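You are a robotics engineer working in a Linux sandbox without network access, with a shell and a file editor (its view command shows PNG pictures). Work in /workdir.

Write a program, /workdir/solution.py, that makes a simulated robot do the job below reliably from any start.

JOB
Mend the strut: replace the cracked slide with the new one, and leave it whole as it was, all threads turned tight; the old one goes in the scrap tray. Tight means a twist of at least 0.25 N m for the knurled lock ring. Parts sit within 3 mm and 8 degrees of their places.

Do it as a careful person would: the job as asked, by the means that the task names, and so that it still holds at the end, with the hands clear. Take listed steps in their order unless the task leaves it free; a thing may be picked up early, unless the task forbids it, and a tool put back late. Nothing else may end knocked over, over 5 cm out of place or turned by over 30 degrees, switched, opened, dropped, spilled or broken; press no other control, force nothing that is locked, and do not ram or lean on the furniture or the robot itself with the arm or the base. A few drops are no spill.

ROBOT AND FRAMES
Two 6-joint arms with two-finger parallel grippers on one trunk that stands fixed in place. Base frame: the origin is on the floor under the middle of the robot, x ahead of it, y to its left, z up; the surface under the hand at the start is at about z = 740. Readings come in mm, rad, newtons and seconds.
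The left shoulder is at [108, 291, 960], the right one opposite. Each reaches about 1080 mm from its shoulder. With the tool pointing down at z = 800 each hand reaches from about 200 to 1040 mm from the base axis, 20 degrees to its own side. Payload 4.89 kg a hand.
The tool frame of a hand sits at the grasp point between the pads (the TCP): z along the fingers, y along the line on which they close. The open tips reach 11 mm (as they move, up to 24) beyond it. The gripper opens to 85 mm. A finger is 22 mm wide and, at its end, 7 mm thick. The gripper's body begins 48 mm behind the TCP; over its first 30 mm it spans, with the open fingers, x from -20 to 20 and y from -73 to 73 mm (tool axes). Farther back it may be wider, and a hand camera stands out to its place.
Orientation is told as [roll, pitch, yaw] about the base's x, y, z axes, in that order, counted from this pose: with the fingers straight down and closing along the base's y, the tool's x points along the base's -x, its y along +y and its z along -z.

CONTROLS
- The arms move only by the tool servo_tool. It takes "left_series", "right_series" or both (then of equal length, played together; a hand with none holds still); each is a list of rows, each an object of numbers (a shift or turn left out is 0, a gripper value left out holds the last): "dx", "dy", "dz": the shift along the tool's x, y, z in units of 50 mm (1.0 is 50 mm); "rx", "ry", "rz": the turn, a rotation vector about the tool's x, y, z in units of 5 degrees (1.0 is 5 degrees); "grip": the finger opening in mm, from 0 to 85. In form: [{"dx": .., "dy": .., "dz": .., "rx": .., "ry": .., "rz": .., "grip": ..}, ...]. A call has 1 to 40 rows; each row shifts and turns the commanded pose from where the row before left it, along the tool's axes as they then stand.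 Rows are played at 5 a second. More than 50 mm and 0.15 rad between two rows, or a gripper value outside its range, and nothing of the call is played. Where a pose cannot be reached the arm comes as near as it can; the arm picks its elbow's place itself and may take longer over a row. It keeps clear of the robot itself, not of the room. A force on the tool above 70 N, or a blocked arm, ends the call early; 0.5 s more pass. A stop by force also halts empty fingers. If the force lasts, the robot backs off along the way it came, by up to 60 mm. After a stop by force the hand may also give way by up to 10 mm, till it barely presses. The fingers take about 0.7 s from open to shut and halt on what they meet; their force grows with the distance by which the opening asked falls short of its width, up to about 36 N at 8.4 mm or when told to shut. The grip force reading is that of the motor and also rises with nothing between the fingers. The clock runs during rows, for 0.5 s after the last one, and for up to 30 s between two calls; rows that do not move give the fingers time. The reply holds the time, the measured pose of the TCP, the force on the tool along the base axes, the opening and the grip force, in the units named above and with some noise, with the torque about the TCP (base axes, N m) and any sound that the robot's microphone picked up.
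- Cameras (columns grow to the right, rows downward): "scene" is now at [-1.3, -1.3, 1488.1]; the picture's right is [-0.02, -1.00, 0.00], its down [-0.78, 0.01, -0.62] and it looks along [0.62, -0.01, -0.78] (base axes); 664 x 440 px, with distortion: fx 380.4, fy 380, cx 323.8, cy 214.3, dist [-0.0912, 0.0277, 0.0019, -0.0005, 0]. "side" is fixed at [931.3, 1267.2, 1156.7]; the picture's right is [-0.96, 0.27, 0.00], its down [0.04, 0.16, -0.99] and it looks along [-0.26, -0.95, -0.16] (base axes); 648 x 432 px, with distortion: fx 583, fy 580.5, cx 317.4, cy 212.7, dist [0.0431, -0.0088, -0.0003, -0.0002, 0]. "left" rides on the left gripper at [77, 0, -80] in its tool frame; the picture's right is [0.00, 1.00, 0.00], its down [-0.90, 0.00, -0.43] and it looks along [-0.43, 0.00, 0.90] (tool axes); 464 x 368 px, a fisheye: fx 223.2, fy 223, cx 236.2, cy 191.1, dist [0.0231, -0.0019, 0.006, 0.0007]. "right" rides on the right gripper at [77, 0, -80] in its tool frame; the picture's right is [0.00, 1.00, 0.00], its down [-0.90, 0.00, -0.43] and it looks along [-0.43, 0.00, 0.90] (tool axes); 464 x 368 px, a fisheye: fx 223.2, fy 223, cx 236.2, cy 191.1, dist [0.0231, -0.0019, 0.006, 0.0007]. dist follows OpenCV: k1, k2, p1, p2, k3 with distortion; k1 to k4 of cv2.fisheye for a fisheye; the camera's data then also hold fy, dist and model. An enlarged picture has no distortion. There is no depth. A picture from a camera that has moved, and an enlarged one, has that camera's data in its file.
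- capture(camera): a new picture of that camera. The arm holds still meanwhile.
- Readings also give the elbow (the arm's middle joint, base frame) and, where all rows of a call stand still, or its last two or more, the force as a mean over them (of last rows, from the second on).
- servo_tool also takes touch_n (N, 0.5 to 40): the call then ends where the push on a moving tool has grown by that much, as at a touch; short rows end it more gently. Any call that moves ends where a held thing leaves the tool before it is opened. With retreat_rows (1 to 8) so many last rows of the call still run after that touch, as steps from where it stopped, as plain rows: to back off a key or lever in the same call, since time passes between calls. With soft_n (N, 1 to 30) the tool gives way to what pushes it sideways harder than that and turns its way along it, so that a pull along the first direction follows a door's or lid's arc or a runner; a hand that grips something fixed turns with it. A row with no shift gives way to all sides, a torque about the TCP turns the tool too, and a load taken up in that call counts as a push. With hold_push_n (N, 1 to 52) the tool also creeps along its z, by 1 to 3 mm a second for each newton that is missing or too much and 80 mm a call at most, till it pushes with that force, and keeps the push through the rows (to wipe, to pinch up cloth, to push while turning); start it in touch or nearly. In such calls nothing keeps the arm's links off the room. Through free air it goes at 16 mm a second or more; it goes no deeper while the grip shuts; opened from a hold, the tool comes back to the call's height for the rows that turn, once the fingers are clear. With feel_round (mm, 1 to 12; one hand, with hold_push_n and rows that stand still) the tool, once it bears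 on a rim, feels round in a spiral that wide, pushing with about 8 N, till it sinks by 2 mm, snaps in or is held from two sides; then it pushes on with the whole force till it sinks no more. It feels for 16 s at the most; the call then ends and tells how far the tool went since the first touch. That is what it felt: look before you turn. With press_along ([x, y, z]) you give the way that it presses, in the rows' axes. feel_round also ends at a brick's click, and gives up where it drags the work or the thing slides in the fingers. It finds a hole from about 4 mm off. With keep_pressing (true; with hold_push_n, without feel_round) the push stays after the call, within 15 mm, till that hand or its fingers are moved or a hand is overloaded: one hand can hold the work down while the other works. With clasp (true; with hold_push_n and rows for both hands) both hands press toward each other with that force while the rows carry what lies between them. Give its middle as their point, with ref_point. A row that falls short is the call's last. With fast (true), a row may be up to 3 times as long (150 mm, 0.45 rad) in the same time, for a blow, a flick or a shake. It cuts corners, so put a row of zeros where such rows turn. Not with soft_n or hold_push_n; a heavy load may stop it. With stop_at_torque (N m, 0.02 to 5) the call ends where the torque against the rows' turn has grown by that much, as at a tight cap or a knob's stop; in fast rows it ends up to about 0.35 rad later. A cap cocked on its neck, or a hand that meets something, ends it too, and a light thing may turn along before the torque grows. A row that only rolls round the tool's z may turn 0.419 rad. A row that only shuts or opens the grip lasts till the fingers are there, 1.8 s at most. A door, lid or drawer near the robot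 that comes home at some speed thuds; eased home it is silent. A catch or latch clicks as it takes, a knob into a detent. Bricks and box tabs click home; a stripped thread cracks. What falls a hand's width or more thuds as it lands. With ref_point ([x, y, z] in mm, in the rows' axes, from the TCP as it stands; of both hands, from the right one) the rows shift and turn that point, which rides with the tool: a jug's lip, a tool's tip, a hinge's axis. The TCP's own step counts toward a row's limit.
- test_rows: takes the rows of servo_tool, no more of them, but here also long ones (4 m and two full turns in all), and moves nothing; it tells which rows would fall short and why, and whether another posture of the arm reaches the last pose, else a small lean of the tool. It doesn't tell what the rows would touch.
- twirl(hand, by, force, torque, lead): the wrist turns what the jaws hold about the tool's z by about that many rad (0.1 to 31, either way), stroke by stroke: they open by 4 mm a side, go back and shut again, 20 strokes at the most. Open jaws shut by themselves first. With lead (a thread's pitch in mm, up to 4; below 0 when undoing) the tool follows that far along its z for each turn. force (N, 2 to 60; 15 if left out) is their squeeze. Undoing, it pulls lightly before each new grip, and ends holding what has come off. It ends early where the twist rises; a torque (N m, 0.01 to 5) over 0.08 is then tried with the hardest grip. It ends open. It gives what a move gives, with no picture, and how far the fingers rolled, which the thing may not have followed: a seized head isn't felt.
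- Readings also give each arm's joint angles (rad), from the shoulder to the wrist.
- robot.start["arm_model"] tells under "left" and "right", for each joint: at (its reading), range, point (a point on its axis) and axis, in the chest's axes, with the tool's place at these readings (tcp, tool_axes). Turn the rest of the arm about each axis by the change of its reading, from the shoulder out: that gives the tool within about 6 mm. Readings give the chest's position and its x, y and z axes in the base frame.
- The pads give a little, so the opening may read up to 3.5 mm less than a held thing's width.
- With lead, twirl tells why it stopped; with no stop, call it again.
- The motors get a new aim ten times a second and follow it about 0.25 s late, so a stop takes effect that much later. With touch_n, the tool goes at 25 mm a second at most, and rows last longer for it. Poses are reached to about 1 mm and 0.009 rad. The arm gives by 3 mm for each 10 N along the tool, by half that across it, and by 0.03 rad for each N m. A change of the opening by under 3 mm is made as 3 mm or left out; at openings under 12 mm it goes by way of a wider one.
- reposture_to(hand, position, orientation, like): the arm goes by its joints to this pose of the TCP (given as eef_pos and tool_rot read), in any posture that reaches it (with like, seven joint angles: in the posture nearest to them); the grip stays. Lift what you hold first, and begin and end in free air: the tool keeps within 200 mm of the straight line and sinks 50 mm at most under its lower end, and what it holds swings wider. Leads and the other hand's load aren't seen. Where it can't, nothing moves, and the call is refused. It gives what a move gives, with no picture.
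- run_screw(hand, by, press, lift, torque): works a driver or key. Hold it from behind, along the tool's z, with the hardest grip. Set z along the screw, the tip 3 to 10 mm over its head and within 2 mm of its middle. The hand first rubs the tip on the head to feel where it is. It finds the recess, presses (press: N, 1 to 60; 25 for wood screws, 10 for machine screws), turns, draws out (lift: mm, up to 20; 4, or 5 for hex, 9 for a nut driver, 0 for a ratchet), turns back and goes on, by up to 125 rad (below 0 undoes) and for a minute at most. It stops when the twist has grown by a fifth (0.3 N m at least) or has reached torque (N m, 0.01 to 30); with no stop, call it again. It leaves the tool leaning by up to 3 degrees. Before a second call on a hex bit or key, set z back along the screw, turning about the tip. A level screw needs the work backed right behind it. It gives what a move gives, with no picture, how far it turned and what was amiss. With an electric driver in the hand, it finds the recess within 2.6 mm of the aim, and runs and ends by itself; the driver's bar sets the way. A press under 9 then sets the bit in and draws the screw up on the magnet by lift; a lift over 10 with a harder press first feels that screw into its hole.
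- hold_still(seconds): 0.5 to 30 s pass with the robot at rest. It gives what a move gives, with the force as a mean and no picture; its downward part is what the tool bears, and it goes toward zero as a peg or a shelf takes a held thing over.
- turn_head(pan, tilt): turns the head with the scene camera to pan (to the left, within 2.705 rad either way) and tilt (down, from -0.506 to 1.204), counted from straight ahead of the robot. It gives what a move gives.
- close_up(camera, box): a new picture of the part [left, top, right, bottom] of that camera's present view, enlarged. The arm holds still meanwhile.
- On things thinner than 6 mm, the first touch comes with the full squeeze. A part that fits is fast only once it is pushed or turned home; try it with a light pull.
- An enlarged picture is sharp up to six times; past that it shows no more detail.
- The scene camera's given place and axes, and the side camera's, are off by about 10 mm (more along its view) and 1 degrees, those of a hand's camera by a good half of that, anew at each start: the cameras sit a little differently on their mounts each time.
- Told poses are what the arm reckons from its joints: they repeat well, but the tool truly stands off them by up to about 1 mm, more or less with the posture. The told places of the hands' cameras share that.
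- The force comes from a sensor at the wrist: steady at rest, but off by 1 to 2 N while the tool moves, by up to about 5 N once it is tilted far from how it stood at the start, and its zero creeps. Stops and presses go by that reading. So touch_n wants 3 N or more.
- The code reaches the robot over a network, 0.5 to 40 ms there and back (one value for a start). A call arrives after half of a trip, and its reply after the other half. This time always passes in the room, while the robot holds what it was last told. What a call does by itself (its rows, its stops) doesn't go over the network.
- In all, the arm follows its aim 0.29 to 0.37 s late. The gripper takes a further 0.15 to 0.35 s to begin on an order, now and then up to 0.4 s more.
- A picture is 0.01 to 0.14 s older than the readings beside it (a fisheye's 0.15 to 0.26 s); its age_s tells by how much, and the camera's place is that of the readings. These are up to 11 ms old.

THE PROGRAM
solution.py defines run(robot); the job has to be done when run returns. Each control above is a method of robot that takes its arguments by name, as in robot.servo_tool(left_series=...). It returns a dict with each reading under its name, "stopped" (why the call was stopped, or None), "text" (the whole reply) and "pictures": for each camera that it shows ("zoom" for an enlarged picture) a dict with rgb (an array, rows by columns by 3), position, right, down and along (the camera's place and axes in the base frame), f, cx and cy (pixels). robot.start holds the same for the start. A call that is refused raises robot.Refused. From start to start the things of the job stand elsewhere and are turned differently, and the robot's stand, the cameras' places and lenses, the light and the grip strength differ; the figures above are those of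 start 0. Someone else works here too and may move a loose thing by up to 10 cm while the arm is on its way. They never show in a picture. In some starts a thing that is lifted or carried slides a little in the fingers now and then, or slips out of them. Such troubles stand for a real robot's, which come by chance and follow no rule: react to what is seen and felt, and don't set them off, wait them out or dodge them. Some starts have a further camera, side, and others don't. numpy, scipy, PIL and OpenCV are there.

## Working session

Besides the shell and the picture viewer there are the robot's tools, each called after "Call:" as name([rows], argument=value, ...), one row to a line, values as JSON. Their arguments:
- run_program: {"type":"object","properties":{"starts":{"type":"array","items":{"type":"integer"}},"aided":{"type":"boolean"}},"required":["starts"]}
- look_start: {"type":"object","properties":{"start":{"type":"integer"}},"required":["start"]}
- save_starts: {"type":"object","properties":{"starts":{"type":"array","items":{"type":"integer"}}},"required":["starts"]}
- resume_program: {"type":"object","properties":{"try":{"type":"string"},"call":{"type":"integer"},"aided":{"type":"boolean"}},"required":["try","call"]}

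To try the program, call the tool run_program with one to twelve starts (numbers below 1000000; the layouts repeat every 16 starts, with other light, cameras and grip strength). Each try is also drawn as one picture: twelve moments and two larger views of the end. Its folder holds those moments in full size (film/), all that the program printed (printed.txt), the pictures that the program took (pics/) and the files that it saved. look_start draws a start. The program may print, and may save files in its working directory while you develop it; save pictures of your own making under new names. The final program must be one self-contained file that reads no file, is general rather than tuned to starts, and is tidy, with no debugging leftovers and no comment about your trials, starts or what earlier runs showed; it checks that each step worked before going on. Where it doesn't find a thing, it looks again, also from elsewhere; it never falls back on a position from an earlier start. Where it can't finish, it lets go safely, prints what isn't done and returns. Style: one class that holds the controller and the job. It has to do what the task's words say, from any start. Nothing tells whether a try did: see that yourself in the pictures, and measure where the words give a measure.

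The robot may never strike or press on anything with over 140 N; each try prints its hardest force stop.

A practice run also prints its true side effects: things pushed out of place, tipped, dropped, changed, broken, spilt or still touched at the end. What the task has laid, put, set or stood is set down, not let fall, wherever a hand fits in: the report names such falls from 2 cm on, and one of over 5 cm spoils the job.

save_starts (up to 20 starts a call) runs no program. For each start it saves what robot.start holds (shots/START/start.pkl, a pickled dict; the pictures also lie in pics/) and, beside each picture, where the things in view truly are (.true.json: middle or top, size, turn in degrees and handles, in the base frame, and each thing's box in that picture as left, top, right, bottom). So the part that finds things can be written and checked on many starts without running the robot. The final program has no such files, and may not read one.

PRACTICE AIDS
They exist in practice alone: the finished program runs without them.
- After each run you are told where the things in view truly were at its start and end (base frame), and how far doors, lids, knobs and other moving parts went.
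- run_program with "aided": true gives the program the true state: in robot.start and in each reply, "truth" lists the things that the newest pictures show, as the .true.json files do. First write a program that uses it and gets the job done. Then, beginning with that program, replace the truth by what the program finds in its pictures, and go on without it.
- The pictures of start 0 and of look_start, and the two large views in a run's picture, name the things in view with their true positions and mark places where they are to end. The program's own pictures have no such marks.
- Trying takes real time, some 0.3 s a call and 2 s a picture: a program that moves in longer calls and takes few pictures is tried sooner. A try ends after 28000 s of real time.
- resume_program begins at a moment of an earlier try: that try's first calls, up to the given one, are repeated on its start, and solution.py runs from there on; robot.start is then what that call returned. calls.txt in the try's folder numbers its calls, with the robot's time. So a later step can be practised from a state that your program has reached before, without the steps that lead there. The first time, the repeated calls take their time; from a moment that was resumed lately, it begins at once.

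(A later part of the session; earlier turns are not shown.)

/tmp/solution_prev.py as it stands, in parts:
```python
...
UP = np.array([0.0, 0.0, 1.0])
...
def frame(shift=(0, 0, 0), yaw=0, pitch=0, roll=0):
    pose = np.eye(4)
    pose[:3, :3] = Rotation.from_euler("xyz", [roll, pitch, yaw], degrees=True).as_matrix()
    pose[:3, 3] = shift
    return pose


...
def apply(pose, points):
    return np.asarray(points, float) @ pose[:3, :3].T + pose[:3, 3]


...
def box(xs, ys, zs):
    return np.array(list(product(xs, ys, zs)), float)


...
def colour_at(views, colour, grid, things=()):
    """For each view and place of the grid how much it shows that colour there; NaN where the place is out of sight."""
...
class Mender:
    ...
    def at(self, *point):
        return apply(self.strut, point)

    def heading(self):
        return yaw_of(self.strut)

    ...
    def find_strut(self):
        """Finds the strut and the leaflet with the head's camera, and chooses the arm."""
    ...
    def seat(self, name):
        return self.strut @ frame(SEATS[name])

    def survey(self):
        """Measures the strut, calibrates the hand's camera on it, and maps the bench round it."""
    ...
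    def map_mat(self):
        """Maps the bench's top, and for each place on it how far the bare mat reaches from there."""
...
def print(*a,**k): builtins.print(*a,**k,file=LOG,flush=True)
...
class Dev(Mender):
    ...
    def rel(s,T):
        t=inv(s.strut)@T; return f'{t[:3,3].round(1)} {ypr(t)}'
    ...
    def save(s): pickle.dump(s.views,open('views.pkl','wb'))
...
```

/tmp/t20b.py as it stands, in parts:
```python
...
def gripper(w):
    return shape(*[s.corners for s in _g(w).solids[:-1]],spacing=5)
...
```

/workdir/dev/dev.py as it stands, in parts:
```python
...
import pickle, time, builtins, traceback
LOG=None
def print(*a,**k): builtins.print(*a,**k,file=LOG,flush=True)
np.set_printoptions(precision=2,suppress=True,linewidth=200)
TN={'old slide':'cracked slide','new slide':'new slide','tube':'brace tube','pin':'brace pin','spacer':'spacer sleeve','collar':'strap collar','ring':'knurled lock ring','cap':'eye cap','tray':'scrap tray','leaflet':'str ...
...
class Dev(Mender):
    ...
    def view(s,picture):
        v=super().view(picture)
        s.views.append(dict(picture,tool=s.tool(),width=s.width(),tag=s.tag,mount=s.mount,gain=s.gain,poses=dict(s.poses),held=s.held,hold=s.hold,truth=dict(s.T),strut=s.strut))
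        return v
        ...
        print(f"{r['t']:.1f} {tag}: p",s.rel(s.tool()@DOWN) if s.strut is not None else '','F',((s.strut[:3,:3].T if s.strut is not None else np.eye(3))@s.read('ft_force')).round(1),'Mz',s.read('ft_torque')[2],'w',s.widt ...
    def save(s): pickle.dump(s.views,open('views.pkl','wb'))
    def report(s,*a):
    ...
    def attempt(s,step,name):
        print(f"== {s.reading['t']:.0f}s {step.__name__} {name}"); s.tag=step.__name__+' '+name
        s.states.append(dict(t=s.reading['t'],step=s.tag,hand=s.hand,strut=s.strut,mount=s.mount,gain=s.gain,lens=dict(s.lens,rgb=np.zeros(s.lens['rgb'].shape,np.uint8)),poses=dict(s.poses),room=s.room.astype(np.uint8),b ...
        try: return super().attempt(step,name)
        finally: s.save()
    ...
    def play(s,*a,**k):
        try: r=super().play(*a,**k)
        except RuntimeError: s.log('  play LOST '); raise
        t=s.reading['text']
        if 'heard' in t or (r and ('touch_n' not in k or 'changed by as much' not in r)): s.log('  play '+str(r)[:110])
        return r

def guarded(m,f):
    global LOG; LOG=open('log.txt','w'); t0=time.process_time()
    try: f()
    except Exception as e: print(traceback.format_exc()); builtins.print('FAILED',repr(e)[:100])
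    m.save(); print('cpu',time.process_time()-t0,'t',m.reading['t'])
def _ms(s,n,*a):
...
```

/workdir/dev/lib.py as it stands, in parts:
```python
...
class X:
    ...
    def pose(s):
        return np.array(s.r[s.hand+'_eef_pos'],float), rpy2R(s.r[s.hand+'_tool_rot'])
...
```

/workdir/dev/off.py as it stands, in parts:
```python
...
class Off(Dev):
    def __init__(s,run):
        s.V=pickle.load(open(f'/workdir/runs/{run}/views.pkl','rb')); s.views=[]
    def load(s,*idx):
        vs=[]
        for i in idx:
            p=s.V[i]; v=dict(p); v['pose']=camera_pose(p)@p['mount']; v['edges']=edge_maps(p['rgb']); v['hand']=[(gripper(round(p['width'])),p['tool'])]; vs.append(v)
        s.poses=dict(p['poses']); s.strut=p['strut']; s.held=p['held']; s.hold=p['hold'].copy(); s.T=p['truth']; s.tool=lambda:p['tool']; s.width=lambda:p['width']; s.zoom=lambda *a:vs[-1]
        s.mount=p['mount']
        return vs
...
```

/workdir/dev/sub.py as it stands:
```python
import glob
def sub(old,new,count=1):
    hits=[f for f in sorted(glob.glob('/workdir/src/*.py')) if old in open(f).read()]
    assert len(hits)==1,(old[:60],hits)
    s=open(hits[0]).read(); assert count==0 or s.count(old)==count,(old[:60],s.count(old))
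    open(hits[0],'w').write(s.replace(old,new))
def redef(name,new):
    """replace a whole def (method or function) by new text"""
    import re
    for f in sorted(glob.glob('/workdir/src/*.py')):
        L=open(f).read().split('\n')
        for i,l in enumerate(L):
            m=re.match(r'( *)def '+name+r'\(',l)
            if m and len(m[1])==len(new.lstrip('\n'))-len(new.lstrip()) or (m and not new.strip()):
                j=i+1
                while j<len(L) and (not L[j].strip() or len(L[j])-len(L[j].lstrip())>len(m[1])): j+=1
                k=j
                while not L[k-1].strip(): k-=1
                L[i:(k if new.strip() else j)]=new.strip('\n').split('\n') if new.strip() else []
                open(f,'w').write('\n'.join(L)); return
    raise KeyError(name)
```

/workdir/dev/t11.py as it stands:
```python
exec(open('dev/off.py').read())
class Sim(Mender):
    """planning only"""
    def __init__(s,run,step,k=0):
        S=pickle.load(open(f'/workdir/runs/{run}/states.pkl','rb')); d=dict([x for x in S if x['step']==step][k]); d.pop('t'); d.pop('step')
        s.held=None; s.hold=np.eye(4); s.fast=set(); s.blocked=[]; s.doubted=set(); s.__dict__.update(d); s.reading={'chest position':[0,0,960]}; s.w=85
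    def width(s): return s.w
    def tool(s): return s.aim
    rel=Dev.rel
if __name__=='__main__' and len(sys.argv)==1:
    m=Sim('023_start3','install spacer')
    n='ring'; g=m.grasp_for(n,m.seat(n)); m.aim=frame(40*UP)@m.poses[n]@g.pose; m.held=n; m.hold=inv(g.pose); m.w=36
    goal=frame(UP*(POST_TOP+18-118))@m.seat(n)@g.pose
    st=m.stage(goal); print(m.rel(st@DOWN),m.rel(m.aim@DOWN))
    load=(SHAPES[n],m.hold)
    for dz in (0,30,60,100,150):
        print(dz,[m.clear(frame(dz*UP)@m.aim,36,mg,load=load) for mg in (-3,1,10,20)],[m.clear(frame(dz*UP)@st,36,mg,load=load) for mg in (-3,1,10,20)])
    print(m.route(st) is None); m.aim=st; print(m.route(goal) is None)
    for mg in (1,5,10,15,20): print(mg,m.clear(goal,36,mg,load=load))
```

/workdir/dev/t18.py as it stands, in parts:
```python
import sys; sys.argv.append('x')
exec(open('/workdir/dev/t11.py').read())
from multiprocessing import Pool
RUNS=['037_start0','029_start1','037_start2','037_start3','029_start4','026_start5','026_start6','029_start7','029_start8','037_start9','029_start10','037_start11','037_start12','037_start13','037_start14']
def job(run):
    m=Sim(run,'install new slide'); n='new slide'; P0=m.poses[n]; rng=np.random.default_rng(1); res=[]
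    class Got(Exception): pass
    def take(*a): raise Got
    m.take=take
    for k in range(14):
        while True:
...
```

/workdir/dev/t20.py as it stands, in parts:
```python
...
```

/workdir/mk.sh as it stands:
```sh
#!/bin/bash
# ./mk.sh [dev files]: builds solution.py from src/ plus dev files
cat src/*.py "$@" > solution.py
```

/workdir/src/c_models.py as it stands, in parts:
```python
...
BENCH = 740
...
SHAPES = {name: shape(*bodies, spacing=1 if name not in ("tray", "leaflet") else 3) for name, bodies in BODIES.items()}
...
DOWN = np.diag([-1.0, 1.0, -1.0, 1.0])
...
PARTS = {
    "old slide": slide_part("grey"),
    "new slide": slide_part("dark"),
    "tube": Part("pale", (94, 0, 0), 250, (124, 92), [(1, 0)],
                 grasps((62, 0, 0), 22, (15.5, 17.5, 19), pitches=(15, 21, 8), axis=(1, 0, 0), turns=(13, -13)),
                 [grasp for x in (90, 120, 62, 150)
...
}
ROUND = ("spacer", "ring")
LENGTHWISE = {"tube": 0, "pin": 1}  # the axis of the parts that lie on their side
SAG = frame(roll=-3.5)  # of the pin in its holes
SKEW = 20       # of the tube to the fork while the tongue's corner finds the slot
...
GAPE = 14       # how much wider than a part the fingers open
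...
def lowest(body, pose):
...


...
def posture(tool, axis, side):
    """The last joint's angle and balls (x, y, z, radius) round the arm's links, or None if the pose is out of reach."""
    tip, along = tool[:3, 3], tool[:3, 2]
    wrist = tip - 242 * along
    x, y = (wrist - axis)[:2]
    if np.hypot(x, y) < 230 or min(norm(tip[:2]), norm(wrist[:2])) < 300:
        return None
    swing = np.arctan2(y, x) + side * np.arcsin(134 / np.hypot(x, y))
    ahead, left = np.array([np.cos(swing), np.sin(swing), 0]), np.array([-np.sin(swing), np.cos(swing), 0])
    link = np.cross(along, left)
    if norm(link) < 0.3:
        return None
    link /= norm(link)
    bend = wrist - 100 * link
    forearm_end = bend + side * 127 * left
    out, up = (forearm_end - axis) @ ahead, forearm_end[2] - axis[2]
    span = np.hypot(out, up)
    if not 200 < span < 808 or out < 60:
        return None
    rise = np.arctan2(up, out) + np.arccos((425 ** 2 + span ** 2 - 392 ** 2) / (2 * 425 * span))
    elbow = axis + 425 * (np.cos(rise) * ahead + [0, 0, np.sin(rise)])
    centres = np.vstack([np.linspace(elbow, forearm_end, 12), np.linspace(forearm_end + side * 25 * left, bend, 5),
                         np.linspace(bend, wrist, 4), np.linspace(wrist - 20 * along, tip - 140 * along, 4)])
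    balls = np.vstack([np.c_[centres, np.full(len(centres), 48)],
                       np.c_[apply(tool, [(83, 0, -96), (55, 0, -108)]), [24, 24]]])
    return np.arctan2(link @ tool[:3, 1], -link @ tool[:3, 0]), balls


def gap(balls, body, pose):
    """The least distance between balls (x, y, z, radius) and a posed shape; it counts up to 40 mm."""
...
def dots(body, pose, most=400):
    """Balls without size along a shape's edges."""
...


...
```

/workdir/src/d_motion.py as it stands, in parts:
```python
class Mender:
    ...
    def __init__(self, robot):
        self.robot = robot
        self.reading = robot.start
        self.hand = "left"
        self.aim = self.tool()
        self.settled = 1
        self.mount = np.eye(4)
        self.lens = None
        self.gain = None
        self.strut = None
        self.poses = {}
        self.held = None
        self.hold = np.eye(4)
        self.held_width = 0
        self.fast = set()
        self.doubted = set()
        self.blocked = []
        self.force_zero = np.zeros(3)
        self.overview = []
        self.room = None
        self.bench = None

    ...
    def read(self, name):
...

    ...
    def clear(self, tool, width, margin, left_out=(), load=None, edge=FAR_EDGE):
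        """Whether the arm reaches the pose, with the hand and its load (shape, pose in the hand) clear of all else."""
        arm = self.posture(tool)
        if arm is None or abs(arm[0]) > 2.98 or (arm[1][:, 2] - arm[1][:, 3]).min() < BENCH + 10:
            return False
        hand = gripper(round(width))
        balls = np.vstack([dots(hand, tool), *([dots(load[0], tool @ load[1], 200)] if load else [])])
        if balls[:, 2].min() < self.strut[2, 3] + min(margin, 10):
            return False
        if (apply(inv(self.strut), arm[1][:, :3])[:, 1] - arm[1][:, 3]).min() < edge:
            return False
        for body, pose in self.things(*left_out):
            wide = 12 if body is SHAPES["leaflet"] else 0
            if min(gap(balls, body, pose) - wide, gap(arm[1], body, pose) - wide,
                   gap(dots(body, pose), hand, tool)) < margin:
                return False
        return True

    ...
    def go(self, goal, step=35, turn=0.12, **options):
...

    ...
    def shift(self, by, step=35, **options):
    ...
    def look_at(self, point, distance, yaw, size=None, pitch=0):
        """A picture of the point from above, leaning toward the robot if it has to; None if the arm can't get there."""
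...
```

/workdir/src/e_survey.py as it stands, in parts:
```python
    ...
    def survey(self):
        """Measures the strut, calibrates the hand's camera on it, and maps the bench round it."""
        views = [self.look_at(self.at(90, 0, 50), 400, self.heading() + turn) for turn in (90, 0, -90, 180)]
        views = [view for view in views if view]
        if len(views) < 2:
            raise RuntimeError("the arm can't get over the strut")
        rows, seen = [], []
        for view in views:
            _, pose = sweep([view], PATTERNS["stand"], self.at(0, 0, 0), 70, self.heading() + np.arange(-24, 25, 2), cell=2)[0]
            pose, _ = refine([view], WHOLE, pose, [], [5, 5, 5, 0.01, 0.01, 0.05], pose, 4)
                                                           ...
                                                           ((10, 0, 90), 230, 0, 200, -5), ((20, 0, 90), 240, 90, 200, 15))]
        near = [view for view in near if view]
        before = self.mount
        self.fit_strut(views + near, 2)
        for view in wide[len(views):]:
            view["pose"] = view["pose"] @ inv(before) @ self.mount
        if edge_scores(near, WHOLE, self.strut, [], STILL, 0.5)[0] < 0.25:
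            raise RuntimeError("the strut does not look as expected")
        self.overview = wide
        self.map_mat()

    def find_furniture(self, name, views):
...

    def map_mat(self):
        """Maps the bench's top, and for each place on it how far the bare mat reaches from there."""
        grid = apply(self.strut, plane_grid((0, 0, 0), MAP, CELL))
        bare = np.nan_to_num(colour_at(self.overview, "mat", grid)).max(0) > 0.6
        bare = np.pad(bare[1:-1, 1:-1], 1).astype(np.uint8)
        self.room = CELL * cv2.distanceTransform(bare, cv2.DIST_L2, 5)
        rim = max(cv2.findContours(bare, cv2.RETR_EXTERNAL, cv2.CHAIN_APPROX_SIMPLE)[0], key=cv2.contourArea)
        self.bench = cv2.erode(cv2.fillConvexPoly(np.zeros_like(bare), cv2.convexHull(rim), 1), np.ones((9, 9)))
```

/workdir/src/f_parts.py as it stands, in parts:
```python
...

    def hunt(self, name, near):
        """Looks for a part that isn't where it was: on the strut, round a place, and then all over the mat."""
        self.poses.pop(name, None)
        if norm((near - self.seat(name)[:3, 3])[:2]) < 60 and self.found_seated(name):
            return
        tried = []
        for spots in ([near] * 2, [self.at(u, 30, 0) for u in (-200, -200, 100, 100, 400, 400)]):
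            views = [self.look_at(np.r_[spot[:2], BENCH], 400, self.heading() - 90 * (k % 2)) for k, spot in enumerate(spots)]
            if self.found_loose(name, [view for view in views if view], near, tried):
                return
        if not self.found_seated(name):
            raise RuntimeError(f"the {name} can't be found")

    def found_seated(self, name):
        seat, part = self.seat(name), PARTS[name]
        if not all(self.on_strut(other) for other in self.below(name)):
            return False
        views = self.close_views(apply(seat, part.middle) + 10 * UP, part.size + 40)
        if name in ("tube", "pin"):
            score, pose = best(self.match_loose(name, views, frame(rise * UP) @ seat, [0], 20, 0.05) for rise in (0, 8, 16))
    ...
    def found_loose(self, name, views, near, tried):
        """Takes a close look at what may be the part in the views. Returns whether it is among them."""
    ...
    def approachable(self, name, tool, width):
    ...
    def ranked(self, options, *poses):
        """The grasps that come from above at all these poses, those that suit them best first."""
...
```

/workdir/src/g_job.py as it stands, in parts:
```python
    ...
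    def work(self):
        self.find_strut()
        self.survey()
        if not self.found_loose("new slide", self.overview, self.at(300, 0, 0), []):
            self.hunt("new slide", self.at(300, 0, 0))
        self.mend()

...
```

```bash
cd /workdir && cat > /tmp/t.py <<'EOF'
import sys; sys.argv.append('x')
exec(open('/workdir/dev/t11.py').read())
m=Sim('039_start13','install new slide',1)
print('leaflet',m.rel(m.poses['leaflet']), apply(m.poses['leaflet'],(0,-96,133)), 'strut',m.strut[:3,3])
for p,pi in (((163.3,148.4,46.6),-24.5),((163.3,148.4,36),-24.5),((159.5,150.6,65.6),-23.5),((163,148,76),-24.5)):
    T=m.strut@frame(p,0,pi)@DOWN; a,b=m.posture(T)
    print(p,a.round(2),{n:round(gap(b,SHAPES[n],P),1) for n,P in m.poses.items() if gap(b,SHAPES[n],P)<40})
print(apply(inv(m.strut),b[:,:3]).round())
EOF
python3 /tmp/t.py; ls runs/039_start13/film; python3 -c "
import json;d=json.load(open('/workdir/shots/13/pics/000_scene.true.json')) if 0 else None" ; ls shots/13 shots/13/pics
```

```text
leaflet [  60.9 -114.     0.6] [12.7  0.   0. ] [ 812.42 -451.91  873.16] strut [ 730.2  -244.34  739.51]
(163.3, 148.4, 46.6) 0.23 {'stand': np.float64(16.0)}
(163.3, 148.4, 36) 0.23 {'stand': np.float64(5.4)}
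(159.5, 150.6, 65.6) 0.23 {'stand': np.float64(38.3)}
(163, 148, 76) 0.23 {}
[[-323.  -88.  450.]
 [-294.  -80.  432.]
 [-264.  -71.  415.]
 [-234.  -63.  397.]
 [-204.  -55.  379.]
 [-174.  -47.  362.]
 [-144.  -39.  344.]
 [-114.  -30.  326.]
 [ -85.  -22.  309.]
 [ -55.  -14.  291.]
 [ -25.   -6.  273.]
 [   5.    2.  256.]
 [  11.  -22.  256.]
 [   2.   15.  256.]
 [  -7.   52.  256.]
 [ -17.   89.  256.]
 [ -26.  126.  256.]
 [ -26.  126.  256.]
 [   4.  133.  269.]
 [  33.  141.  283.]
 [  63.  148.  296.]
 [  54.  148.  314.]
 [  71.  148.  277.]
 [  88.  148.  240.]
 [ 105.  148.  203.]
 [  48.  148.  129.]
 [  68.  148.  151.]]
00_0s.png
01_48s.png
02_88s.png
03_111s.png
04_167s.png
05_231s.png
06_320s.png
07_446s.png
08_625s.png
09_731s.png
10_856s.png
11_962s.png
shots/13:
pics
start.pkl

shots/13/pics:
000_left.json
000_left.png
000_left.true.json
000_right.json
000_right.png
000_right.true.json
000_scene.json
000_scene.png
000_scene.true.json
000_side.json
000_side.png
000_side.true.json
```

```bash
cd /workdir && python3 - <<'EOF'
from PIL import Image
im=Image.open('runs/039_start13/film/07_446s.png'); print(im.size)
im.resize((im.width*3//2,im.height*3//2),Image.LANCZOS).save('/tmp/a.png')
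EOF
python3 - <<'EOF'
import pickle
d=pickle.load(open('/workdir/shots/13/start.pkl','rb'))
for j in d['arm_model']['right']['joints'] if 'joints' in d['arm_model']['right'] else [d['arm_model']['right']]: print(j)
EOF
```

```text
(640, 400)
{'at': [-0.39392, -0.30037, 0.0, 1.83469, 1.53502, 1.57132, -0.3934], 'range': [[-2.96706, 2.96706], [-1.65806, 1.95477], [0.0, 0.0], [0.03491, 2.86234], [-1.15192, 4.76475], [-2.96706, 2.96706], [-3.05433, 3.05433]], 'point': [[60.0, -420.0, 0.0], [113.0, -292.6, 0.0], [113.0, -292.6, 0.0], [-53.4, -365.3, 406.0], [308.3, -515.6, 420.2], [357.1, -398.4, 420.2], [449.5, -436.8, 320.3]], 'axis': [[0.0, 0.0, 1.0], [0.3838, 0.9234, 0.0], [0.0, 0.0, 0.0], [0.3838, 0.9234, 0.0], [-0.3838, -0.9234, 0.0], [-0.9234, 0.3838, -0.0007], [0.0004, -0.0008, -1.0]], 'slides': [False, False, False, False, False, False, False], 'tcp': [449.5, -436.9, 178.3], 'tool_axes': [[-1.0, 0.0005, -0.0004], [0.0005, 1.0, -0.0008], [0.0004, -0.0008, -1.0]]}
```

View /tmp/a.png

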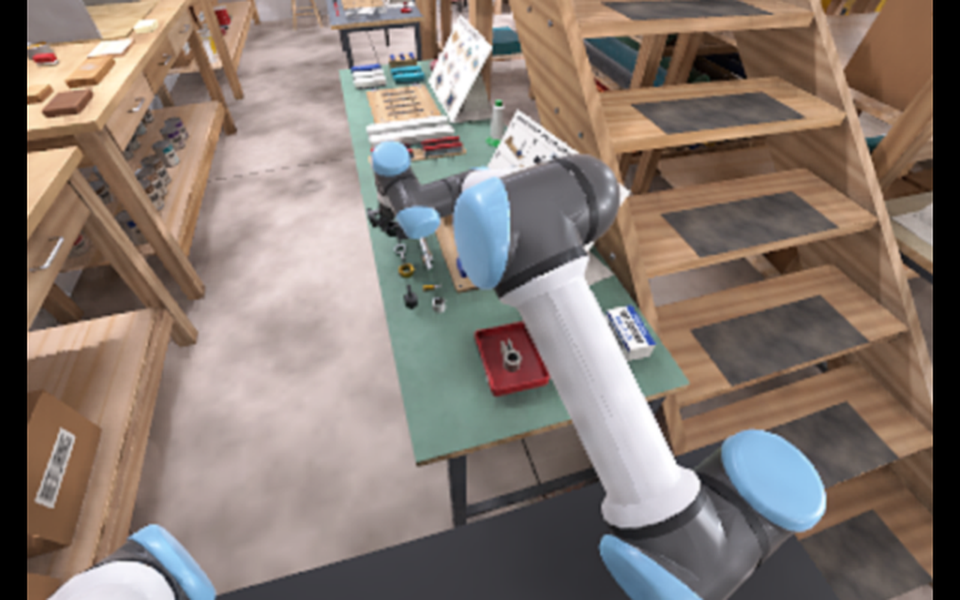

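```bash
cd /workdir && cat > dev/x9.py <<'EOF'
def run(robot):
    m=Dev(robot)
    def f():
        m.find_strut()
        c=m.T['eye cap']['centre']; m.strut=frame((c[0],c[1],BENCH),0); m.poses['stand']=m.strut
        top=m.at(0,0,194)
        def geo(T):
            b=m.posture(T)[1]; e,j=b[0,:3],b[11,:3]; d=(j-e)/norm(j-e); lat=np.cross(UP,d); lat/=norm(lat); n=np.cross(d,lat)
            return j,d,lat,n
        m.go(frame(m.at(150,150,400),0,-55)@DOWN)
        for s,l in ((-200,0),(-120,0),(-60,0),(-20,0),(10,0),(30,0),(50,0),(20,-30),(20,30),(20,70),(20,127),(-100,30),(-100,-30)):
            T=frame(m.at(200,150,300),0,-55)@DOWN
            for _ in range(8):
                j,d,lat,n=geo(T); T=frame(top-(j+s*d+l*lat-55*n)+25*UP)@T
            m.go(frame(UP*(BENCH+380-m.aim[2,3]))@m.aim); m.go(frame(UP*(BENCH+380-T[2,3]))@T); m.go(frame(30*UP)@T); m.go(T,5)
            for k in range(45):
                r=m.shift(-1.5*UP,rest=1); t=m.reading['text']
                if r or 'leant' in t or m.tool()[2,3]<BENCH+75: break
            j,d,lat,n=geo(m.tool()); pts=top+box((-9.6,9.6),(-3.9,3.9),[0])-j
            print((s,l),k,r,[x[:60] for x in t.split('\n') if 'leant' in x],'slope',np.degrees(np.arcsin(d[2])).round(),'s,l,n of near/far corner',np.c_[pts@d,pts@lat,pts@n][[0,3]].round().tolist(),'elbow',(m.read('elbow')-m.posture(m.tool())[1][0,:3]).round())
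            m.shift(40*UP)
    guarded(m,f)
EOF
./mk.sh dev/dev.py dev/x9.py
```

```text
(no output)
```

Call:
run_program(starts=[13], aided=true)

```text
start 13: the program ran to its end; ended at 8 s after 3 calls; force stops 0; side effects: none; picture: runs/040_start13/film.png
truly, at the start (base frame, mm): new slide middle [1057.0, -206.0, 755.0], turned 110.0 degrees; brace tube middle [854.0, -245.0, 808.0], turned -180.0 degrees; brace pin middle [760.0, -234.0, 808.0], turned -180.0 degrees; spacer sleeve middle [730.0, -245.0, 833.0], turned -180.0 degrees; strap collar middle [720.0, -245.0, 851.0], turned -180.0 degrees; knurled lock ring middle [730.0, -245.0, 866.0], turned -180.0 degrees; eye cap middle [730.0, -245.0, 907.0], turned -180.0 degrees; cracked slide middle [744.0, -245.0, 807.0], turned -180.0 degrees; scrap tray top [456.0, -253.0, 744.0], turned 178.0 degrees; set screw box middle [440.0, -520.0, 762.0], turned 177.0 degrees; scrap tray middle [456.0, -253.0, 755.0], turned 178.0 degrees
truly, at the end (base frame, mm): new slide middle [1057.0, -206.0, 755.0], turned 110.0 degrees; brace tube middle [854.0, -245.0, 808.0], turned -180.0 degrees; brace pin middle [760.0, -234.0, 808.0], turned -180.0 degrees; spacer sleeve middle [730.0, -245.0, 833.0], turned -180.0 degrees; strap collar middle [720.0, -245.0, 851.0], turned -180.0 degrees; knurled lock ring middle [730.0, -245.0, 866.0], turned -180.0 degrees; eye cap middle [730.0, -245.0, 907.0], turned -180.0 degrees; cracked slide middle [744.0, -245.0, 807.0], turned -180.0 degrees; scrap tray top [456.0, -253.0, 744.0], turned 178.0 degrees
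FAILED TypeError("'NoneType' object is not subscriptable")
```

```bash
cd /workdir && cut -c1-230 runs/040_start13/log.txt | tail -20
```

```text
Traceback (most recent call last):
  File "solution.py", line 1796, in guarded
    try: f()
         ~^^
  File "solution.py", line 1823, in f
    j,d,lat,n=geo(T); T=frame(top-(j+s*d+l*lat-55*n)+25*UP)@T
              ~~~^^^
  File "solution.py", line 1817, in geo
    b=m.posture(T)[1]; e,j=b[0,:3],b[11,:3]; d=(j-e)/norm(j-e); lat=np.cross(UP,d); lat/=norm(lat); n=np.cross(d,lat)
      ~~~~~~~~~~~~^^^
TypeError: 'NoneType' object is not subscriptable

cpu 0.4397899980000002 t 8.5
```

```bash
cd /workdir && python3 - <<'EOF'
s=open('dev/x9.py').read()
s=s.replace("((-200,0),(-120,0)","((-180,0),(-120,0)").replace("""            for _ in range(8):
                j,d,lat,n=geo(T); T=frame(top-(j+s*d+l*lat-55*n)+25*UP)@T
""","""            try:
                for _ in range(20):
                    j,d,lat,n=geo(T); T=frame(0.5*(top-(j+s*d+l*lat-55*n)+25*UP))@T
            except TypeError: print('skip',s,l); continue
            if not m.clear(frame(-40*UP)@T,85,20,['stand']): print('unclear',s,l,m.rel(T)); continue
""")
open('dev/x9.py','w').write(s)
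EOF
./mk.sh dev/dev.py dev/x9.py
```

```text
(no output)
```

Call:
run_program(starts=[4], aided=true)

```text
start 4: the program ran to its end; ended at 390 s after 318 calls; force stops 0; side effects: none; picture: runs/041_start4/film.png
truly, at the start (base frame, mm): new slide middle [1088.0, -260.0, 755.0], turned 111.0 degrees; brace tube middle [754.0, -345.0, 808.0], turned -180.0 degrees; brace pin middle [660.0, -334.0, 808.0], turned -180.0 degrees; spacer sleeve middle [630.0, -345.0, 833.0], turned -180.0 degrees; strap collar middle [620.0, -345.0, 851.0], turned -180.0 degrees; knurled lock ring middle [630.0, -345.0, 866.0], turned -180.0 degrees; eye cap middle [630.0, -345.0, 907.0], turned -180.0 degrees; cracked slide middle [644.0, -345.0, 807.0], turned -180.0 degrees; scrap tray top [385.0, -308.0, 744.0], turned 150.0 degrees; strut leaflet middle [632.0, -560.0, 873.0], turned -177.0 degrees; scrap tray middle [385.0, -308.0, 755.0], turned 150.0 degrees; set screw box middle [340.0, -620.0, 762.0], turned 177.0 degrees
truly, at the end (base frame, mm): new slide middle [1088.0, -260.0, 755.0], turned 111.0 degrees; brace tube middle [754.0, -345.0, 808.0], turned -180.0 degrees; brace pin middle [660.0, -334.0, 808.0], turned -180.0 degrees; spacer sleeve middle [630.0, -345.0, 833.0], turned -180.0 degrees; strap collar middle [620.0, -345.0, 851.0], turned -180.0 degrees; knurled lock ring middle [630.0, -345.0, 866.0], turned -180.0 degrees; eye cap middle [630.0, -345.0, 907.0], turned -180.0 degrees; cracked slide middle [644.0, -345.0, 807.0], turned -180.0 degrees; scrap tray top [385.0, -308.0, 744.0], turned 150.0 degrees; piping strip middle [1200.0, -244.0, 762.0], turned -180.0 degrees; piping strip middle [1244.0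, -244.0, 762.0], turned -180.0 degrees; piping strip middle [1200.0, -416.0, 762.0], turned -180.0 degrees; piping strip middle [1244.0, -416.0, 762.0], turned -180.0 degrees; vinyl bolster middle [1316.0, -329.0, 760.0], turned -180.0 degrees
```

```bash
cd /workdir && cut -c1-230 runs/041_start4/log.txt | tail -20
```

```text
(-180, 0) 32 None ['the right forearm leant on something, up to 7 N'] slope -27.0 s,l,n of near/far corner [[-197.0, -2.0, -48.0], [-179.0, 3.0, -39.0]] elbow [-1.  7.  0.]
(-120, 0) 33 None ['the right forearm leant on something, up to 11 N'] slope -36.0 s,l,n of near/far corner [[-140.0, -2.0, -50.0], [-124.0, 2.0, -38.0]] elbow [-1.  7. -0.]
(-60, 0) 9 None ['the right forearm leant on something, up to 6 N'] slope -39.0 s,l,n of near/far corner [[-62.0, -4.0, -71.0], [-46.0, 1.0, -59.0]] elbow [-1.  7. -0.]
(-20, 0) 8 None ['the right forearm leant on something, up to 14 N'] slope -40.0 s,l,n of near/far corner [[-18.0, -1.0, -72.0], [-3.0, 4.0, -59.0]] elbow [-1.  6. -0.]
(10, 0) 8 None ['the right forearm leant on something, up to 14 N'] slope -41.0 s,l,n of near/far corner [[11.0, -2.0, -71.0], [26.0, 3.0, -57.0]] elbow [-1.  6.  0.]
(30, 0) 14 None ['the right forearm leant on something, up to 5 N'] slope -42.0 s,l,n of near/far corner [[26.0, -2.0, -64.0], [41.0, 3.0, -50.0]] elbow [-1.  7.  0.]
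(50, 0) 20 None ['the right forearm leant on something, up to 4 N'] slope -44.0 s,l,n of near/far corner [[40.0, -2.0, -54.0], [54.0, 3.0, -40.0]] elbow [-1.  7. -0.]
(20, -30) 16 None ['the right forearm leant on something, up to 7 N'] slope -43.0 s,l,n of near/far corner [[14.0, -33.0, -62.0], [29.0, -29.0, -48.0]] elbow [-1.  7.  0.]
(20, 30) 17 None ['the right forearm leant on something, up to 22 N'] slope -42.0 s,l,n of near/far corner [[15.0, 29.0, -62.0], [30.0, 35.0, -49.0]] elbow [-0.  7. -1.]
(20, 70) 27 None ['the right forearm leant on something, up to 10 N'] slope -44.0 s,l,n of near/far corner [[5.0, 64.0, -50.0], [19.0, 72.0, -37.0]] elbow [1. 7. 0.]
unclear 20 127 [279.6  -7.9 216.5] [180.  55. 180.]
(-100, 30) 40 None ['the right forearm leant on something, up to 11 N'] slope -39.0 s,l,n of near/far corner [[-127.0, 27.0, -42.0], [-112.0, 33.0, -30.0]] elbow [-0.  7.  0.]
(-100, -30) 19 None ['the right forearm leant on something, up to 4 N'] slope -38.0 s,l,n of near/far corner [[-110.0, -31.0, -60.0], [-94.0, -27.0, -48.0]] elbow [-1.  7. -0.]
cpu 1.2886336339999998 t 390.1
```

```bash
cd /workdir; for s in 1 4 5 6 7 8 10 11 13 15 18; do echo "$s: $(awk '/^==/{exit} {print}' runs/039_start$s/log.txt | sort -k4 -r | head -1 | cut -c1-110)"; done; awk '/install new slide/{p=1} /install tube/{p=0} p' runs/039_start15/log.txt | cut -c1-150 | head -12;  awk '/install tube/{p=1} /install pin/{p=0} p' runs/039_start6/log.txt | cut -c1-150 | head -22
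```

```text
1:     loose new slide 0.68 [345.9   1.5  -0. ] [154.9  -0.3   0.1] err [-0.7  1.6  0.1] -0 tilt 0
4:     loose new slide 0.69 [452.9  97.7   0.5] [-69.3   0.5  -0.1] err [-0.3  0.5 -0. ] -0 tilt 0
5:     loose new slide 0.69 [385.2  -6.7  -0.2] [-1.2  0.2  0.3] err [ 0.9 -0.4 -0.9] -0 tilt 0
6:     loose new slide 0.75 [274.1 170.7  -0.3] [-2.9 -0.3  0.2] err [ 1.1 -1.1  0.3] -0 tilt 0
7:     loose new slide 0.68 [427.5  25.   -0.2] [-48.2   0.5  -0.1] err [-0.1  0.7 -0.3] -0 tilt 0
8:     loose new slide 0.74 [334.5  47.7  -0.6] [-159.    -0.1   -0.2] err [-0.8  1.6 -0.8] 0 tilt 0
10:     loose new slide 0.67 [250.9 136.1   0.6] [26.5  0.5  0.3] err [ 0.8 -1.1 -0.2] -0 tilt 0
11:     loose new slide 0.66 [ 64.4 -67.1  -0.1] [-63.5   0.4  -0.5] err [-1.3 -0.6 -0.6] -1 tilt 0
13:     loose new slide 0.72 [322.9  51.9  -0.5] [-70.4   0.3  -0.2] err [ 0.8  0.8 -1. ] -0 tilt 0
15:     loose new slide 0.64 [474.2  12.8  -0.8] [51.9 -0.   0.3] err [ 0.4  0.4 -1.2] -0 tilt 0
18:     loose new slide 0.66 [143.8 127.1   0.4] [84.3  0.1 -0.1] err [-0.2  1.1 -0.3] -1 tilt 0
== 361s install new slide
    loose new slide 0.61 [474.2  12.6  -0.3] [51.8  0.1  0.3] err [ 0.5  0.3 -0.7] -0 tilt 0
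new slide: the fingers have missed the new slide
377.7   RECOVER held None: p [479.7  26.1  35.2] [-38.  -11.9  -0. ] F [-0.   0.7  0.4] Mz 0.01 w 0.0 
== 382s install new slide
    loose new slide 0.04 [485.3   4.8  -0.3] [60.4 -0.1  0.2] err [28.2 55.9 -0.8] 9 tilt 0
    loose new slide 0.67 [455.3 -49.8  -0.2] [51.6  0.2  0.3] err [-0.   0.1 -0.7] 1 tilt 0
    loose new slide 0.67 [455.3 -49.8  -0.2] [51.6  0.2  0.3] err [-0.   0.1 -0.7] 1 tilt 0
    loose new slide 0.20 [488.6 -59.5  16.7] [139.7  11.   92.1] err [24.2 -0.3 -1.9] 89 tilt 0
    loose new slide 0.22 [458.6 -53.   19.4] [49.   6.5 96.4] err [ 14.8 -13.5   0.8] -2 tilt 0
    loose new slide 0.17 [507.  -37.8  16.7] [136.1  11.2 -87.8] err [22.9 -0.  -0.9] 85 tilt 0
    loose new slide 0.24 [465.2 -60.1  15.3] [ 46.   10.4 -88.6] err [-0.1 -0.8 -2.2] -5 tilt 0
== 414s install tube
    loose tube 0.59 [31.5 93.1 13.3] [ -0.5  -0.1 -14.3] err [ 0.6 -1.2  0.8] -1 tilt 15
    inhand tube kept 0.72 [ 0.6 -0.3  0.4  2.3 -1.1  0.4] slid 0.74 [ 0.4 -0.3  1.3  2.6 -1.3  0.4] d 0.02
    fork 0.55 [ 0.6 -0.2 52. ] [ 0.2  0.1 -0. ]
449.5   ease f3 short 9.2: p [98.2 -3.6 87.4] [ 4.5 15.1 15.6] F [-2.2  0.9  0.5] Mz 0.02 w 22.0 
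    loose tube 0.62 [28.7  0.1 70.4] [-0.2 -2.   0. ] err [-1.9 -1.1 -1.1] 1 tilt 4
    seated tube 0.49 [29.2  1.1 68.3] [ 0.7 -0.1  0.3] err [-1.3  1.4 -6.2] 2 tilt 4
tube: the tube does not sit right
457.6   RECOVER held None: p [ 97.7 -62.  146.9] [ 3.9 16.2 15.8] F [-2.6  1.1  0.8] Mz -0.07 w 35.6 
== 462s install tube
    loose tube 0.56 [28.7  0.5 69.7] [-0.5 -2.6  0.3] err [-1.9 -1.2 -0.9] 0 tilt 4
    seated tube 0.47 [30.3  1.  68.3] [ 0.7 -0.2 -0. ] err [-0.2  1.2 -6.2] 2 tilt 4
    inhand tube kept 0.68 [-1.1 -0.1 -0.   2.  -1.6  0.8] slid 0.75 [-2.4 -0.1  2.5  2.2 -0.9  0.8] d 0.08
    fork 0.54 [-0.2  0.5 52. ] [ 1.4  0.1 -0. ]
    loose tube 0.55 [27.3 -0.4 69.1] [0.8 1.7 0.3] err [-2.5 -0.7 -1.5] 1 tilt 0
    seated tube 0.61 [29.9 -0.1 68.4] [ 0.2 -0.2  0.6] err [ 0.1 -1.5  0.9] 0 tilt 0
```

```bash
cd /workdir && cat > /tmp/e.py <<'EOF'
exec(open('dev/sub.py').read())
sub("""    centres = np.vstack([np.linspace(elbow, forearm_end, 12), np.linspace(forearm_end + side * 25 * left, bend, 5),
                         np.linspace(bend, wrist, 4), np.linspace(wrist - 20 * along, tip - 140 * along, 4)])
    balls = np.vstack([np.c_[centres, np.full(len(centres), 48)],
                       np.c_[apply(tool, [(83, 0, -96), (55, 0, -108)]), [24, 24]]])
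""","""    forearm = (forearm_end - elbow) / 392
    links = [(elbow, forearm_end, 12, 45), (forearm_end - 70 * forearm, forearm_end + 9 * forearm, 4, 63),
             (forearm_end, bend, 5, 46), (bend - 20 * link, wrist, 5, 46), (wrist - 20 * along, tip - 140 * along, 4, 48),
             (*apply(tool, [(83, 0, -96), (55, 0, -108)]), 2, 24)]
    balls = np.vstack([np.linspace([*start, radius], [*end, radius], count) for start, end, count, radius in links])
""")
sub("""            wide = 12 if body is SHAPES["leaflet"] else 0
""","""            wide = 6 if body is SHAPES["leaflet"] else 0
""")
sub("        self.overview = []\n","")
sub("""        self.overview = wide
        self.map_mat()
""","""        self.map_mat(wide)
        return wide
""")
sub('''        """Measures the strut, calibrates the hand's camera on it, and maps the bench round it."""''',
'''        """Measures the strut, calibrates the hand's camera on it, and maps the bench. Returns the wide pictures."""''')
sub("def map_mat(self):","def map_mat(self, views):")
sub('colour_at(self.overview, "mat", grid)','colour_at(views, "mat", grid)')
sub("""        self.survey()
        if not self.found_loose("new slide", self.overview, self.at(300, 0, 0), []):""","""        if not self.found_loose("new slide", self.survey(), self.at(300, 0, 0), []):""")
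redef("hunt",'''    def hunt(self, name, near):
        """Finds a part that isn't where it was. One that looks the same when turned is taken to have turned the least."""
        before = self.poses.pop(name, self.seat(name))
        if not self.search(name, near):
            raise RuntimeError(f"the {name} can't be found")
        alike = [self.poses[name] @ frame(yaw=yaw) for yaw in range(0, 360, SYMMETRY.get(name, 360))]
        self.poses[name] = max(alike, key=lambda pose: pose[:3, 0] @ before[:3, 0])

    def search(self, name, near):
        """Looks for a part on the strut, round a place, and then all over the mat. Returns whether it was found."""
        if norm((near - self.seat(name)[:3, 3])[:2]) < 60 and self.found_seated(name):
            return True
        tried = []
        for spots in ([near] * 2, [self.at(u, 30, 0) for u in (-200, -200, 100, 100, 400, 400)]):
            views = [self.look_at(np.r_[spot[:2], BENCH], 400, self.heading() - 90 * (k % 2)) for k, spot in enumerate(spots)]
            if self.found_loose(name, [view for view in views if view], near, tried):
                return True
        return self.found_seated(name)
''')
sub('''ROUND = ("spacer", "ring")
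''','''ROUND = ("spacer", "ring")
SYMMETRY = {"spacer": 5, "ring": 5, "cap": 180}  # turns about their axis that don't show
''')
s=open('dev/dev.py').read()
s=s.replace("s.views.append(dict(picture,tool=s.tool(),width=s.width(),tag=s.tag,mount=s.mount,gain=s.gain,poses=dict(s.poses),held=s.held,hold=s.hold,truth=dict(s.T),strut=s.strut))",
"with open('views.pkl','ab') as f: pickle.dump(dict(picture,tool=s.tool(),width=s.width(),tag=s.tag,mount=s.mount,gain=s.gain,poses=dict(s.poses),held=s.held,hold=s.hold,truth=dict(s.T),strut=s.strut),f)")
s=s.replace("    def save(s): pickle.dump(s.views,open('views.pkl','wb'))","    def save(s): pass")
s=s.replace("lens=dict(s.lens,rgb=np.zeros(s.lens['rgb'].shape,np.uint8))","lens=dict(s.lens,rgb=ZERO)").replace("LOG=None\n","LOG=None\nZERO=np.zeros((368,464,3),np.uint8)\n")
s=s.replace("print('cpu',time.process_time()-t0,'t',m.reading['t'])","import resource; print('cpu',round(time.process_time()-t0),'t',m.reading['t'],'rss',resource.getrusage(0).ru_maxrss//1024)")
s=s.replace("if 'heard' in t or (r and","if 'heard' in t or 'leant' in t or (r and")
open('dev/dev.py','w').write(s)
s=open('dev/off.py').read()
s=s.replace("s.V=pickle.load(open(f'/workdir/runs/{run}/views.pkl','rb')); s.views=[]","""f=open(f'/workdir/runs/{run}/views.pkl','rb'); s.V=[]; s.views=[]; s.blocked=[]
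        while f.peek(1):
            x=pickle.load(f); s.V+=x if isinstance(x,list) else [x]""")
open('dev/off.py','w').write(s)
EOF
python3 /tmp/e.py; sed -i "s/^RUNS=.*/RUNS=['037_start0','039_start1','037_start2','037_start3','039_start4','039_start5','039_start6','039_start7','039_start8','037_start9','039_start10','039_start11','037_start12','039_start13','037_start14','039_start15']/; s/Pool(4)/Pool(2)/" dev/t18.py dev/t20.py; python3 dev/t20.py; time python3 dev/t18.py; df -h /workdir | tail -1; du -sh runs
```

```text
('037_start0', [])
('039_start1', [])
('037_start2', [('install new slide', [])])
('037_start3', [('install new slide', [])])
('039_start4', [('install new slide', []), ('install tube', [])])
('039_start5', [('install new slide', []), ('install tube', [12])])
('039_start6', [])
('039_start7', [('install new slide', []), ('install tube', [12])])
('039_start8', [])
('037_start9', [])
('039_start10', [('install new slide', [])])
('039_start11', [('install new slide', []), ('install ring', [])])
('037_start12', [])
('039_start13', [('install new slide', [])])
('037_start14', [('install tube', [4]), ('install ring', [10])])
('039_start15', [('install new slide', [])])
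('037_start0', [])
('039_start1', [([390.0, -11.0], 152, 1033), ([418.0, 21.0], 156, 1067), ([415.0, -14.0], 156, 1056), ([346.0, -72.0], 172, 978), ([404.0, 25.0], 153, 1054), ([406.0, 34.0], 169, 1058), ([387.0, 77.0], 162, 1051)])
('037_start2', [])
('037_start3', [([474.0, -84.0], -174, 1045), ([449.0, -124.0], -170, 1023), ([503.0, -52.0], -170, 1072), ([500.0, -87.0], -170, 1071), ([433.0, -145.0], -155, 1009), ([488.0, -48.0], -173, 1058), ([492.0, -39.0], -157, 1061)])
('039_start4', [([488.0, 29.0], -67, 1063), ([476.0, 140.0], -59, 1068), ([473.0, 12.0], -53, 1047), ([476.0, 129.0], -55, 1066)])
('039_start5', [([468.0, -56.0], 0, 1071), ([441.0, -78.0], 0, 1069)])
('039_start6', [])
('039_start7', [])
('039_start8', [([406.0, 57.0], -158, 1084), ([403.0, 22.0], -157, 1078), ([392.0, 61.0], -161, 1070), ([396.0, 70.0], -145, 1076), ([376.0, 113.0], -152, 1063)])
('037_start9', [])
('039_start10', [])
('039_start11', [])
('037_start12', [])
('039_start13', [([382.0, 21.0], -74, 1071), ([358.0, -17.0], -68, 1040), ([412.0, 54.0], -69, 1106), ([409.0, 20.0], -69, 1096), ([343.0, -34.0], -54, 1023), ([396.0, 57.0], -72, 1092), ([403.0, 71.0], -56, 1101), ([382.0, 112.0], -63, 1091), ([341.0, -9.0], -58, 1025)])
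('037_start14', [])
('039_start15', [])
/dev/vda        252G  6.0G   76G   8% /
4.4G	runs
real	2m27.668s
user	4m46.526s
sys	0m0.112s
```

```bash
cd /workdir && cat > dev/t21.py <<'EOF'
import sys; sys.argv.append('x')
exec(open('/workdir/dev/t11.py').read())
from multiprocessing import Pool
C={'039_start1': [([390.0, -11.0], 152), ([418.0, 21.0], 156), ([346.0, -72.0], 172), ([387.0, 77.0], 162)],
'037_start3': [([474.0, -84.0], -174), ([449.0, -124.0], -170), ([503.0, -52.0], -170), ([433.0, -145.0], -155)],
'039_start4': [([488.0, 29.0], -67), ([476.0, 140.0], -59), ([473.0, 12.0], -53)],
'039_start5': [([468.0, -56.0], 0), ([441.0, -78.0], 0)],
'039_start8': [([406.0, 57.0], -158), ([376.0, 113.0], -152)],
'039_start13': [([382.0, 21.0], -74), ([358.0, -17.0], -68), ([412.0, 54.0], -69), ([343.0, -34.0], -54), ([382.0, 112.0], -63)]}
n='new slide'
def job(a):
    run,(q,yaw)=a; m=Sim(run,'install new slide'); P=m.strut@frame((*q,0),yaw)@frame((-13,0,0)); m.poses[n]=P
    G=[g for g in m.ranked(PARTS[n].loose,P) if gap(dots(SHAPES[n],P),gripper(round(g.width+GAPE)),P@g.pose)>2 and lowest(gripper(round(g.width)),P@g.pose)>m.strut[2,3]+.3]
    reach=sum(m.posture(P@g.pose) is not None for g in G)
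    c0=sum(m.clear(P@g.pose,g.width+GAPE,0.5,[n]) for g in G)
    c1=sum(m.clear(P@g.pose,g.width+GAPE,0.5,[n,'leaflet']) for g in G)
    ap=sum(m.approachable(n,P@g.pose,g.width) for g in G)
    # touch with shut tips on the top
    T=[]
    for pt in ((0,0,30),(38,0,30)):
      for lean in range(0,75,8):
        for az in range(-80,81,10):
          t=frame(apply(P,pt),m.heading()+az,-lean)@DOWN@frame((0,0,-24))
          if m.clear(t,0,0.5,[n]): T.append((lean,az))
    return run,q,'reach',reach,'clear',c0,'noleaf',c1,'appr',ap,'touch',len(T),T[:3]
if __name__=='__main__':
    for r in Pool(2).imap(job,[(r,c) for r in C for c in C[r]]): print(*r)
EOF
python3 dev/t21.py
```

```text
039_start1 [390.0, -11.0] reach 30 clear 0 noleaf 8 appr 0 touch 5 [(32, -20), (40, -30), (40, -20)]
039_start1 [418.0, 21.0] reach 0 clear 0 noleaf 0 appr 0 touch 1 [(48, -10)]
039_start1 [346.0, -72.0] reach 84 clear 0 noleaf 22 appr 0 touch 8 [(16, -30), (16, -20), (24, -50)]
039_start1 [387.0, 77.0] reach 4 clear 0 noleaf 1 appr 0 touch 7 [(32, 0), (32, 10), (40, -10)]
037_start3 [474.0, -84.0] reach 16 clear 0 noleaf 2 appr 0 touch 6 [(32, -30), (32, -20), (40, -40)]
037_start3 [449.0, -124.0] reach 30 clear 0 noleaf 10 appr 0 touch 8 [(48, -40), (32, -50), (32, -40)]
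037_start3 [503.0, -52.0] reach 0 clear 0 noleaf 0 appr 0 touch 3 [(40, -20), (48, -30), (48, -20)]
037_start3 [433.0, -145.0] reach 40 clear 0 noleaf 8 appr 0 touch 7 [(48, -50), (32, -60), (32, -50)]
039_start4 [488.0, 29.0] reach 22 clear 0 noleaf 0 appr 0 touch 4 [(40, 0), (40, 10), (48, 0)]
039_start4 [476.0, 140.0] reach 14 clear 0 noleaf 0 appr 0 touch 3 [(40, 10), (40, 20), (48, 30)]
039_start4 [473.0, 12.0] reach 30 clear 0 noleaf 4 appr 0 touch 6 [(32, 0), (32, 10), (40, -20)]
039_start5 [468.0, -56.0] reach 2 clear 0 noleaf 0 appr 0 touch 7 [(40, -50), (40, -40), (48, -70)]
039_start5 [441.0, -78.0] reach 4 clear 0 noleaf 0 appr 0 touch 8 [(40, -60), (40, -50), (40, -40)]
039_start8 [406.0, 57.0] reach 0 clear 0 noleaf 0 appr 0 touch 2 [(40, 0), (48, 0)]
039_start8 [376.0, 113.0] reach 2 clear 0 noleaf 0 appr 0 touch 6 [(48, 20), (32, 0), (32, 10)]
039_start13 [382.0, 21.0] reach 14 clear 0 noleaf 1 appr 0 touch 0 []
039_start13 [358.0, -17.0] reach 50 clear 0 noleaf 8 appr 0 touch 0 []
039_start13 [412.0, 54.0] reach 0 clear 0 noleaf 0 appr 0 touch 0 []
039_start13 [343.0, -34.0] reach 54 clear 0 noleaf 16 appr 0 touch 1 [(40, -30)]
039_start13 [382.0, 112.0] reach 0 clear 0 noleaf 0 appr 0 touch 0 []
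```

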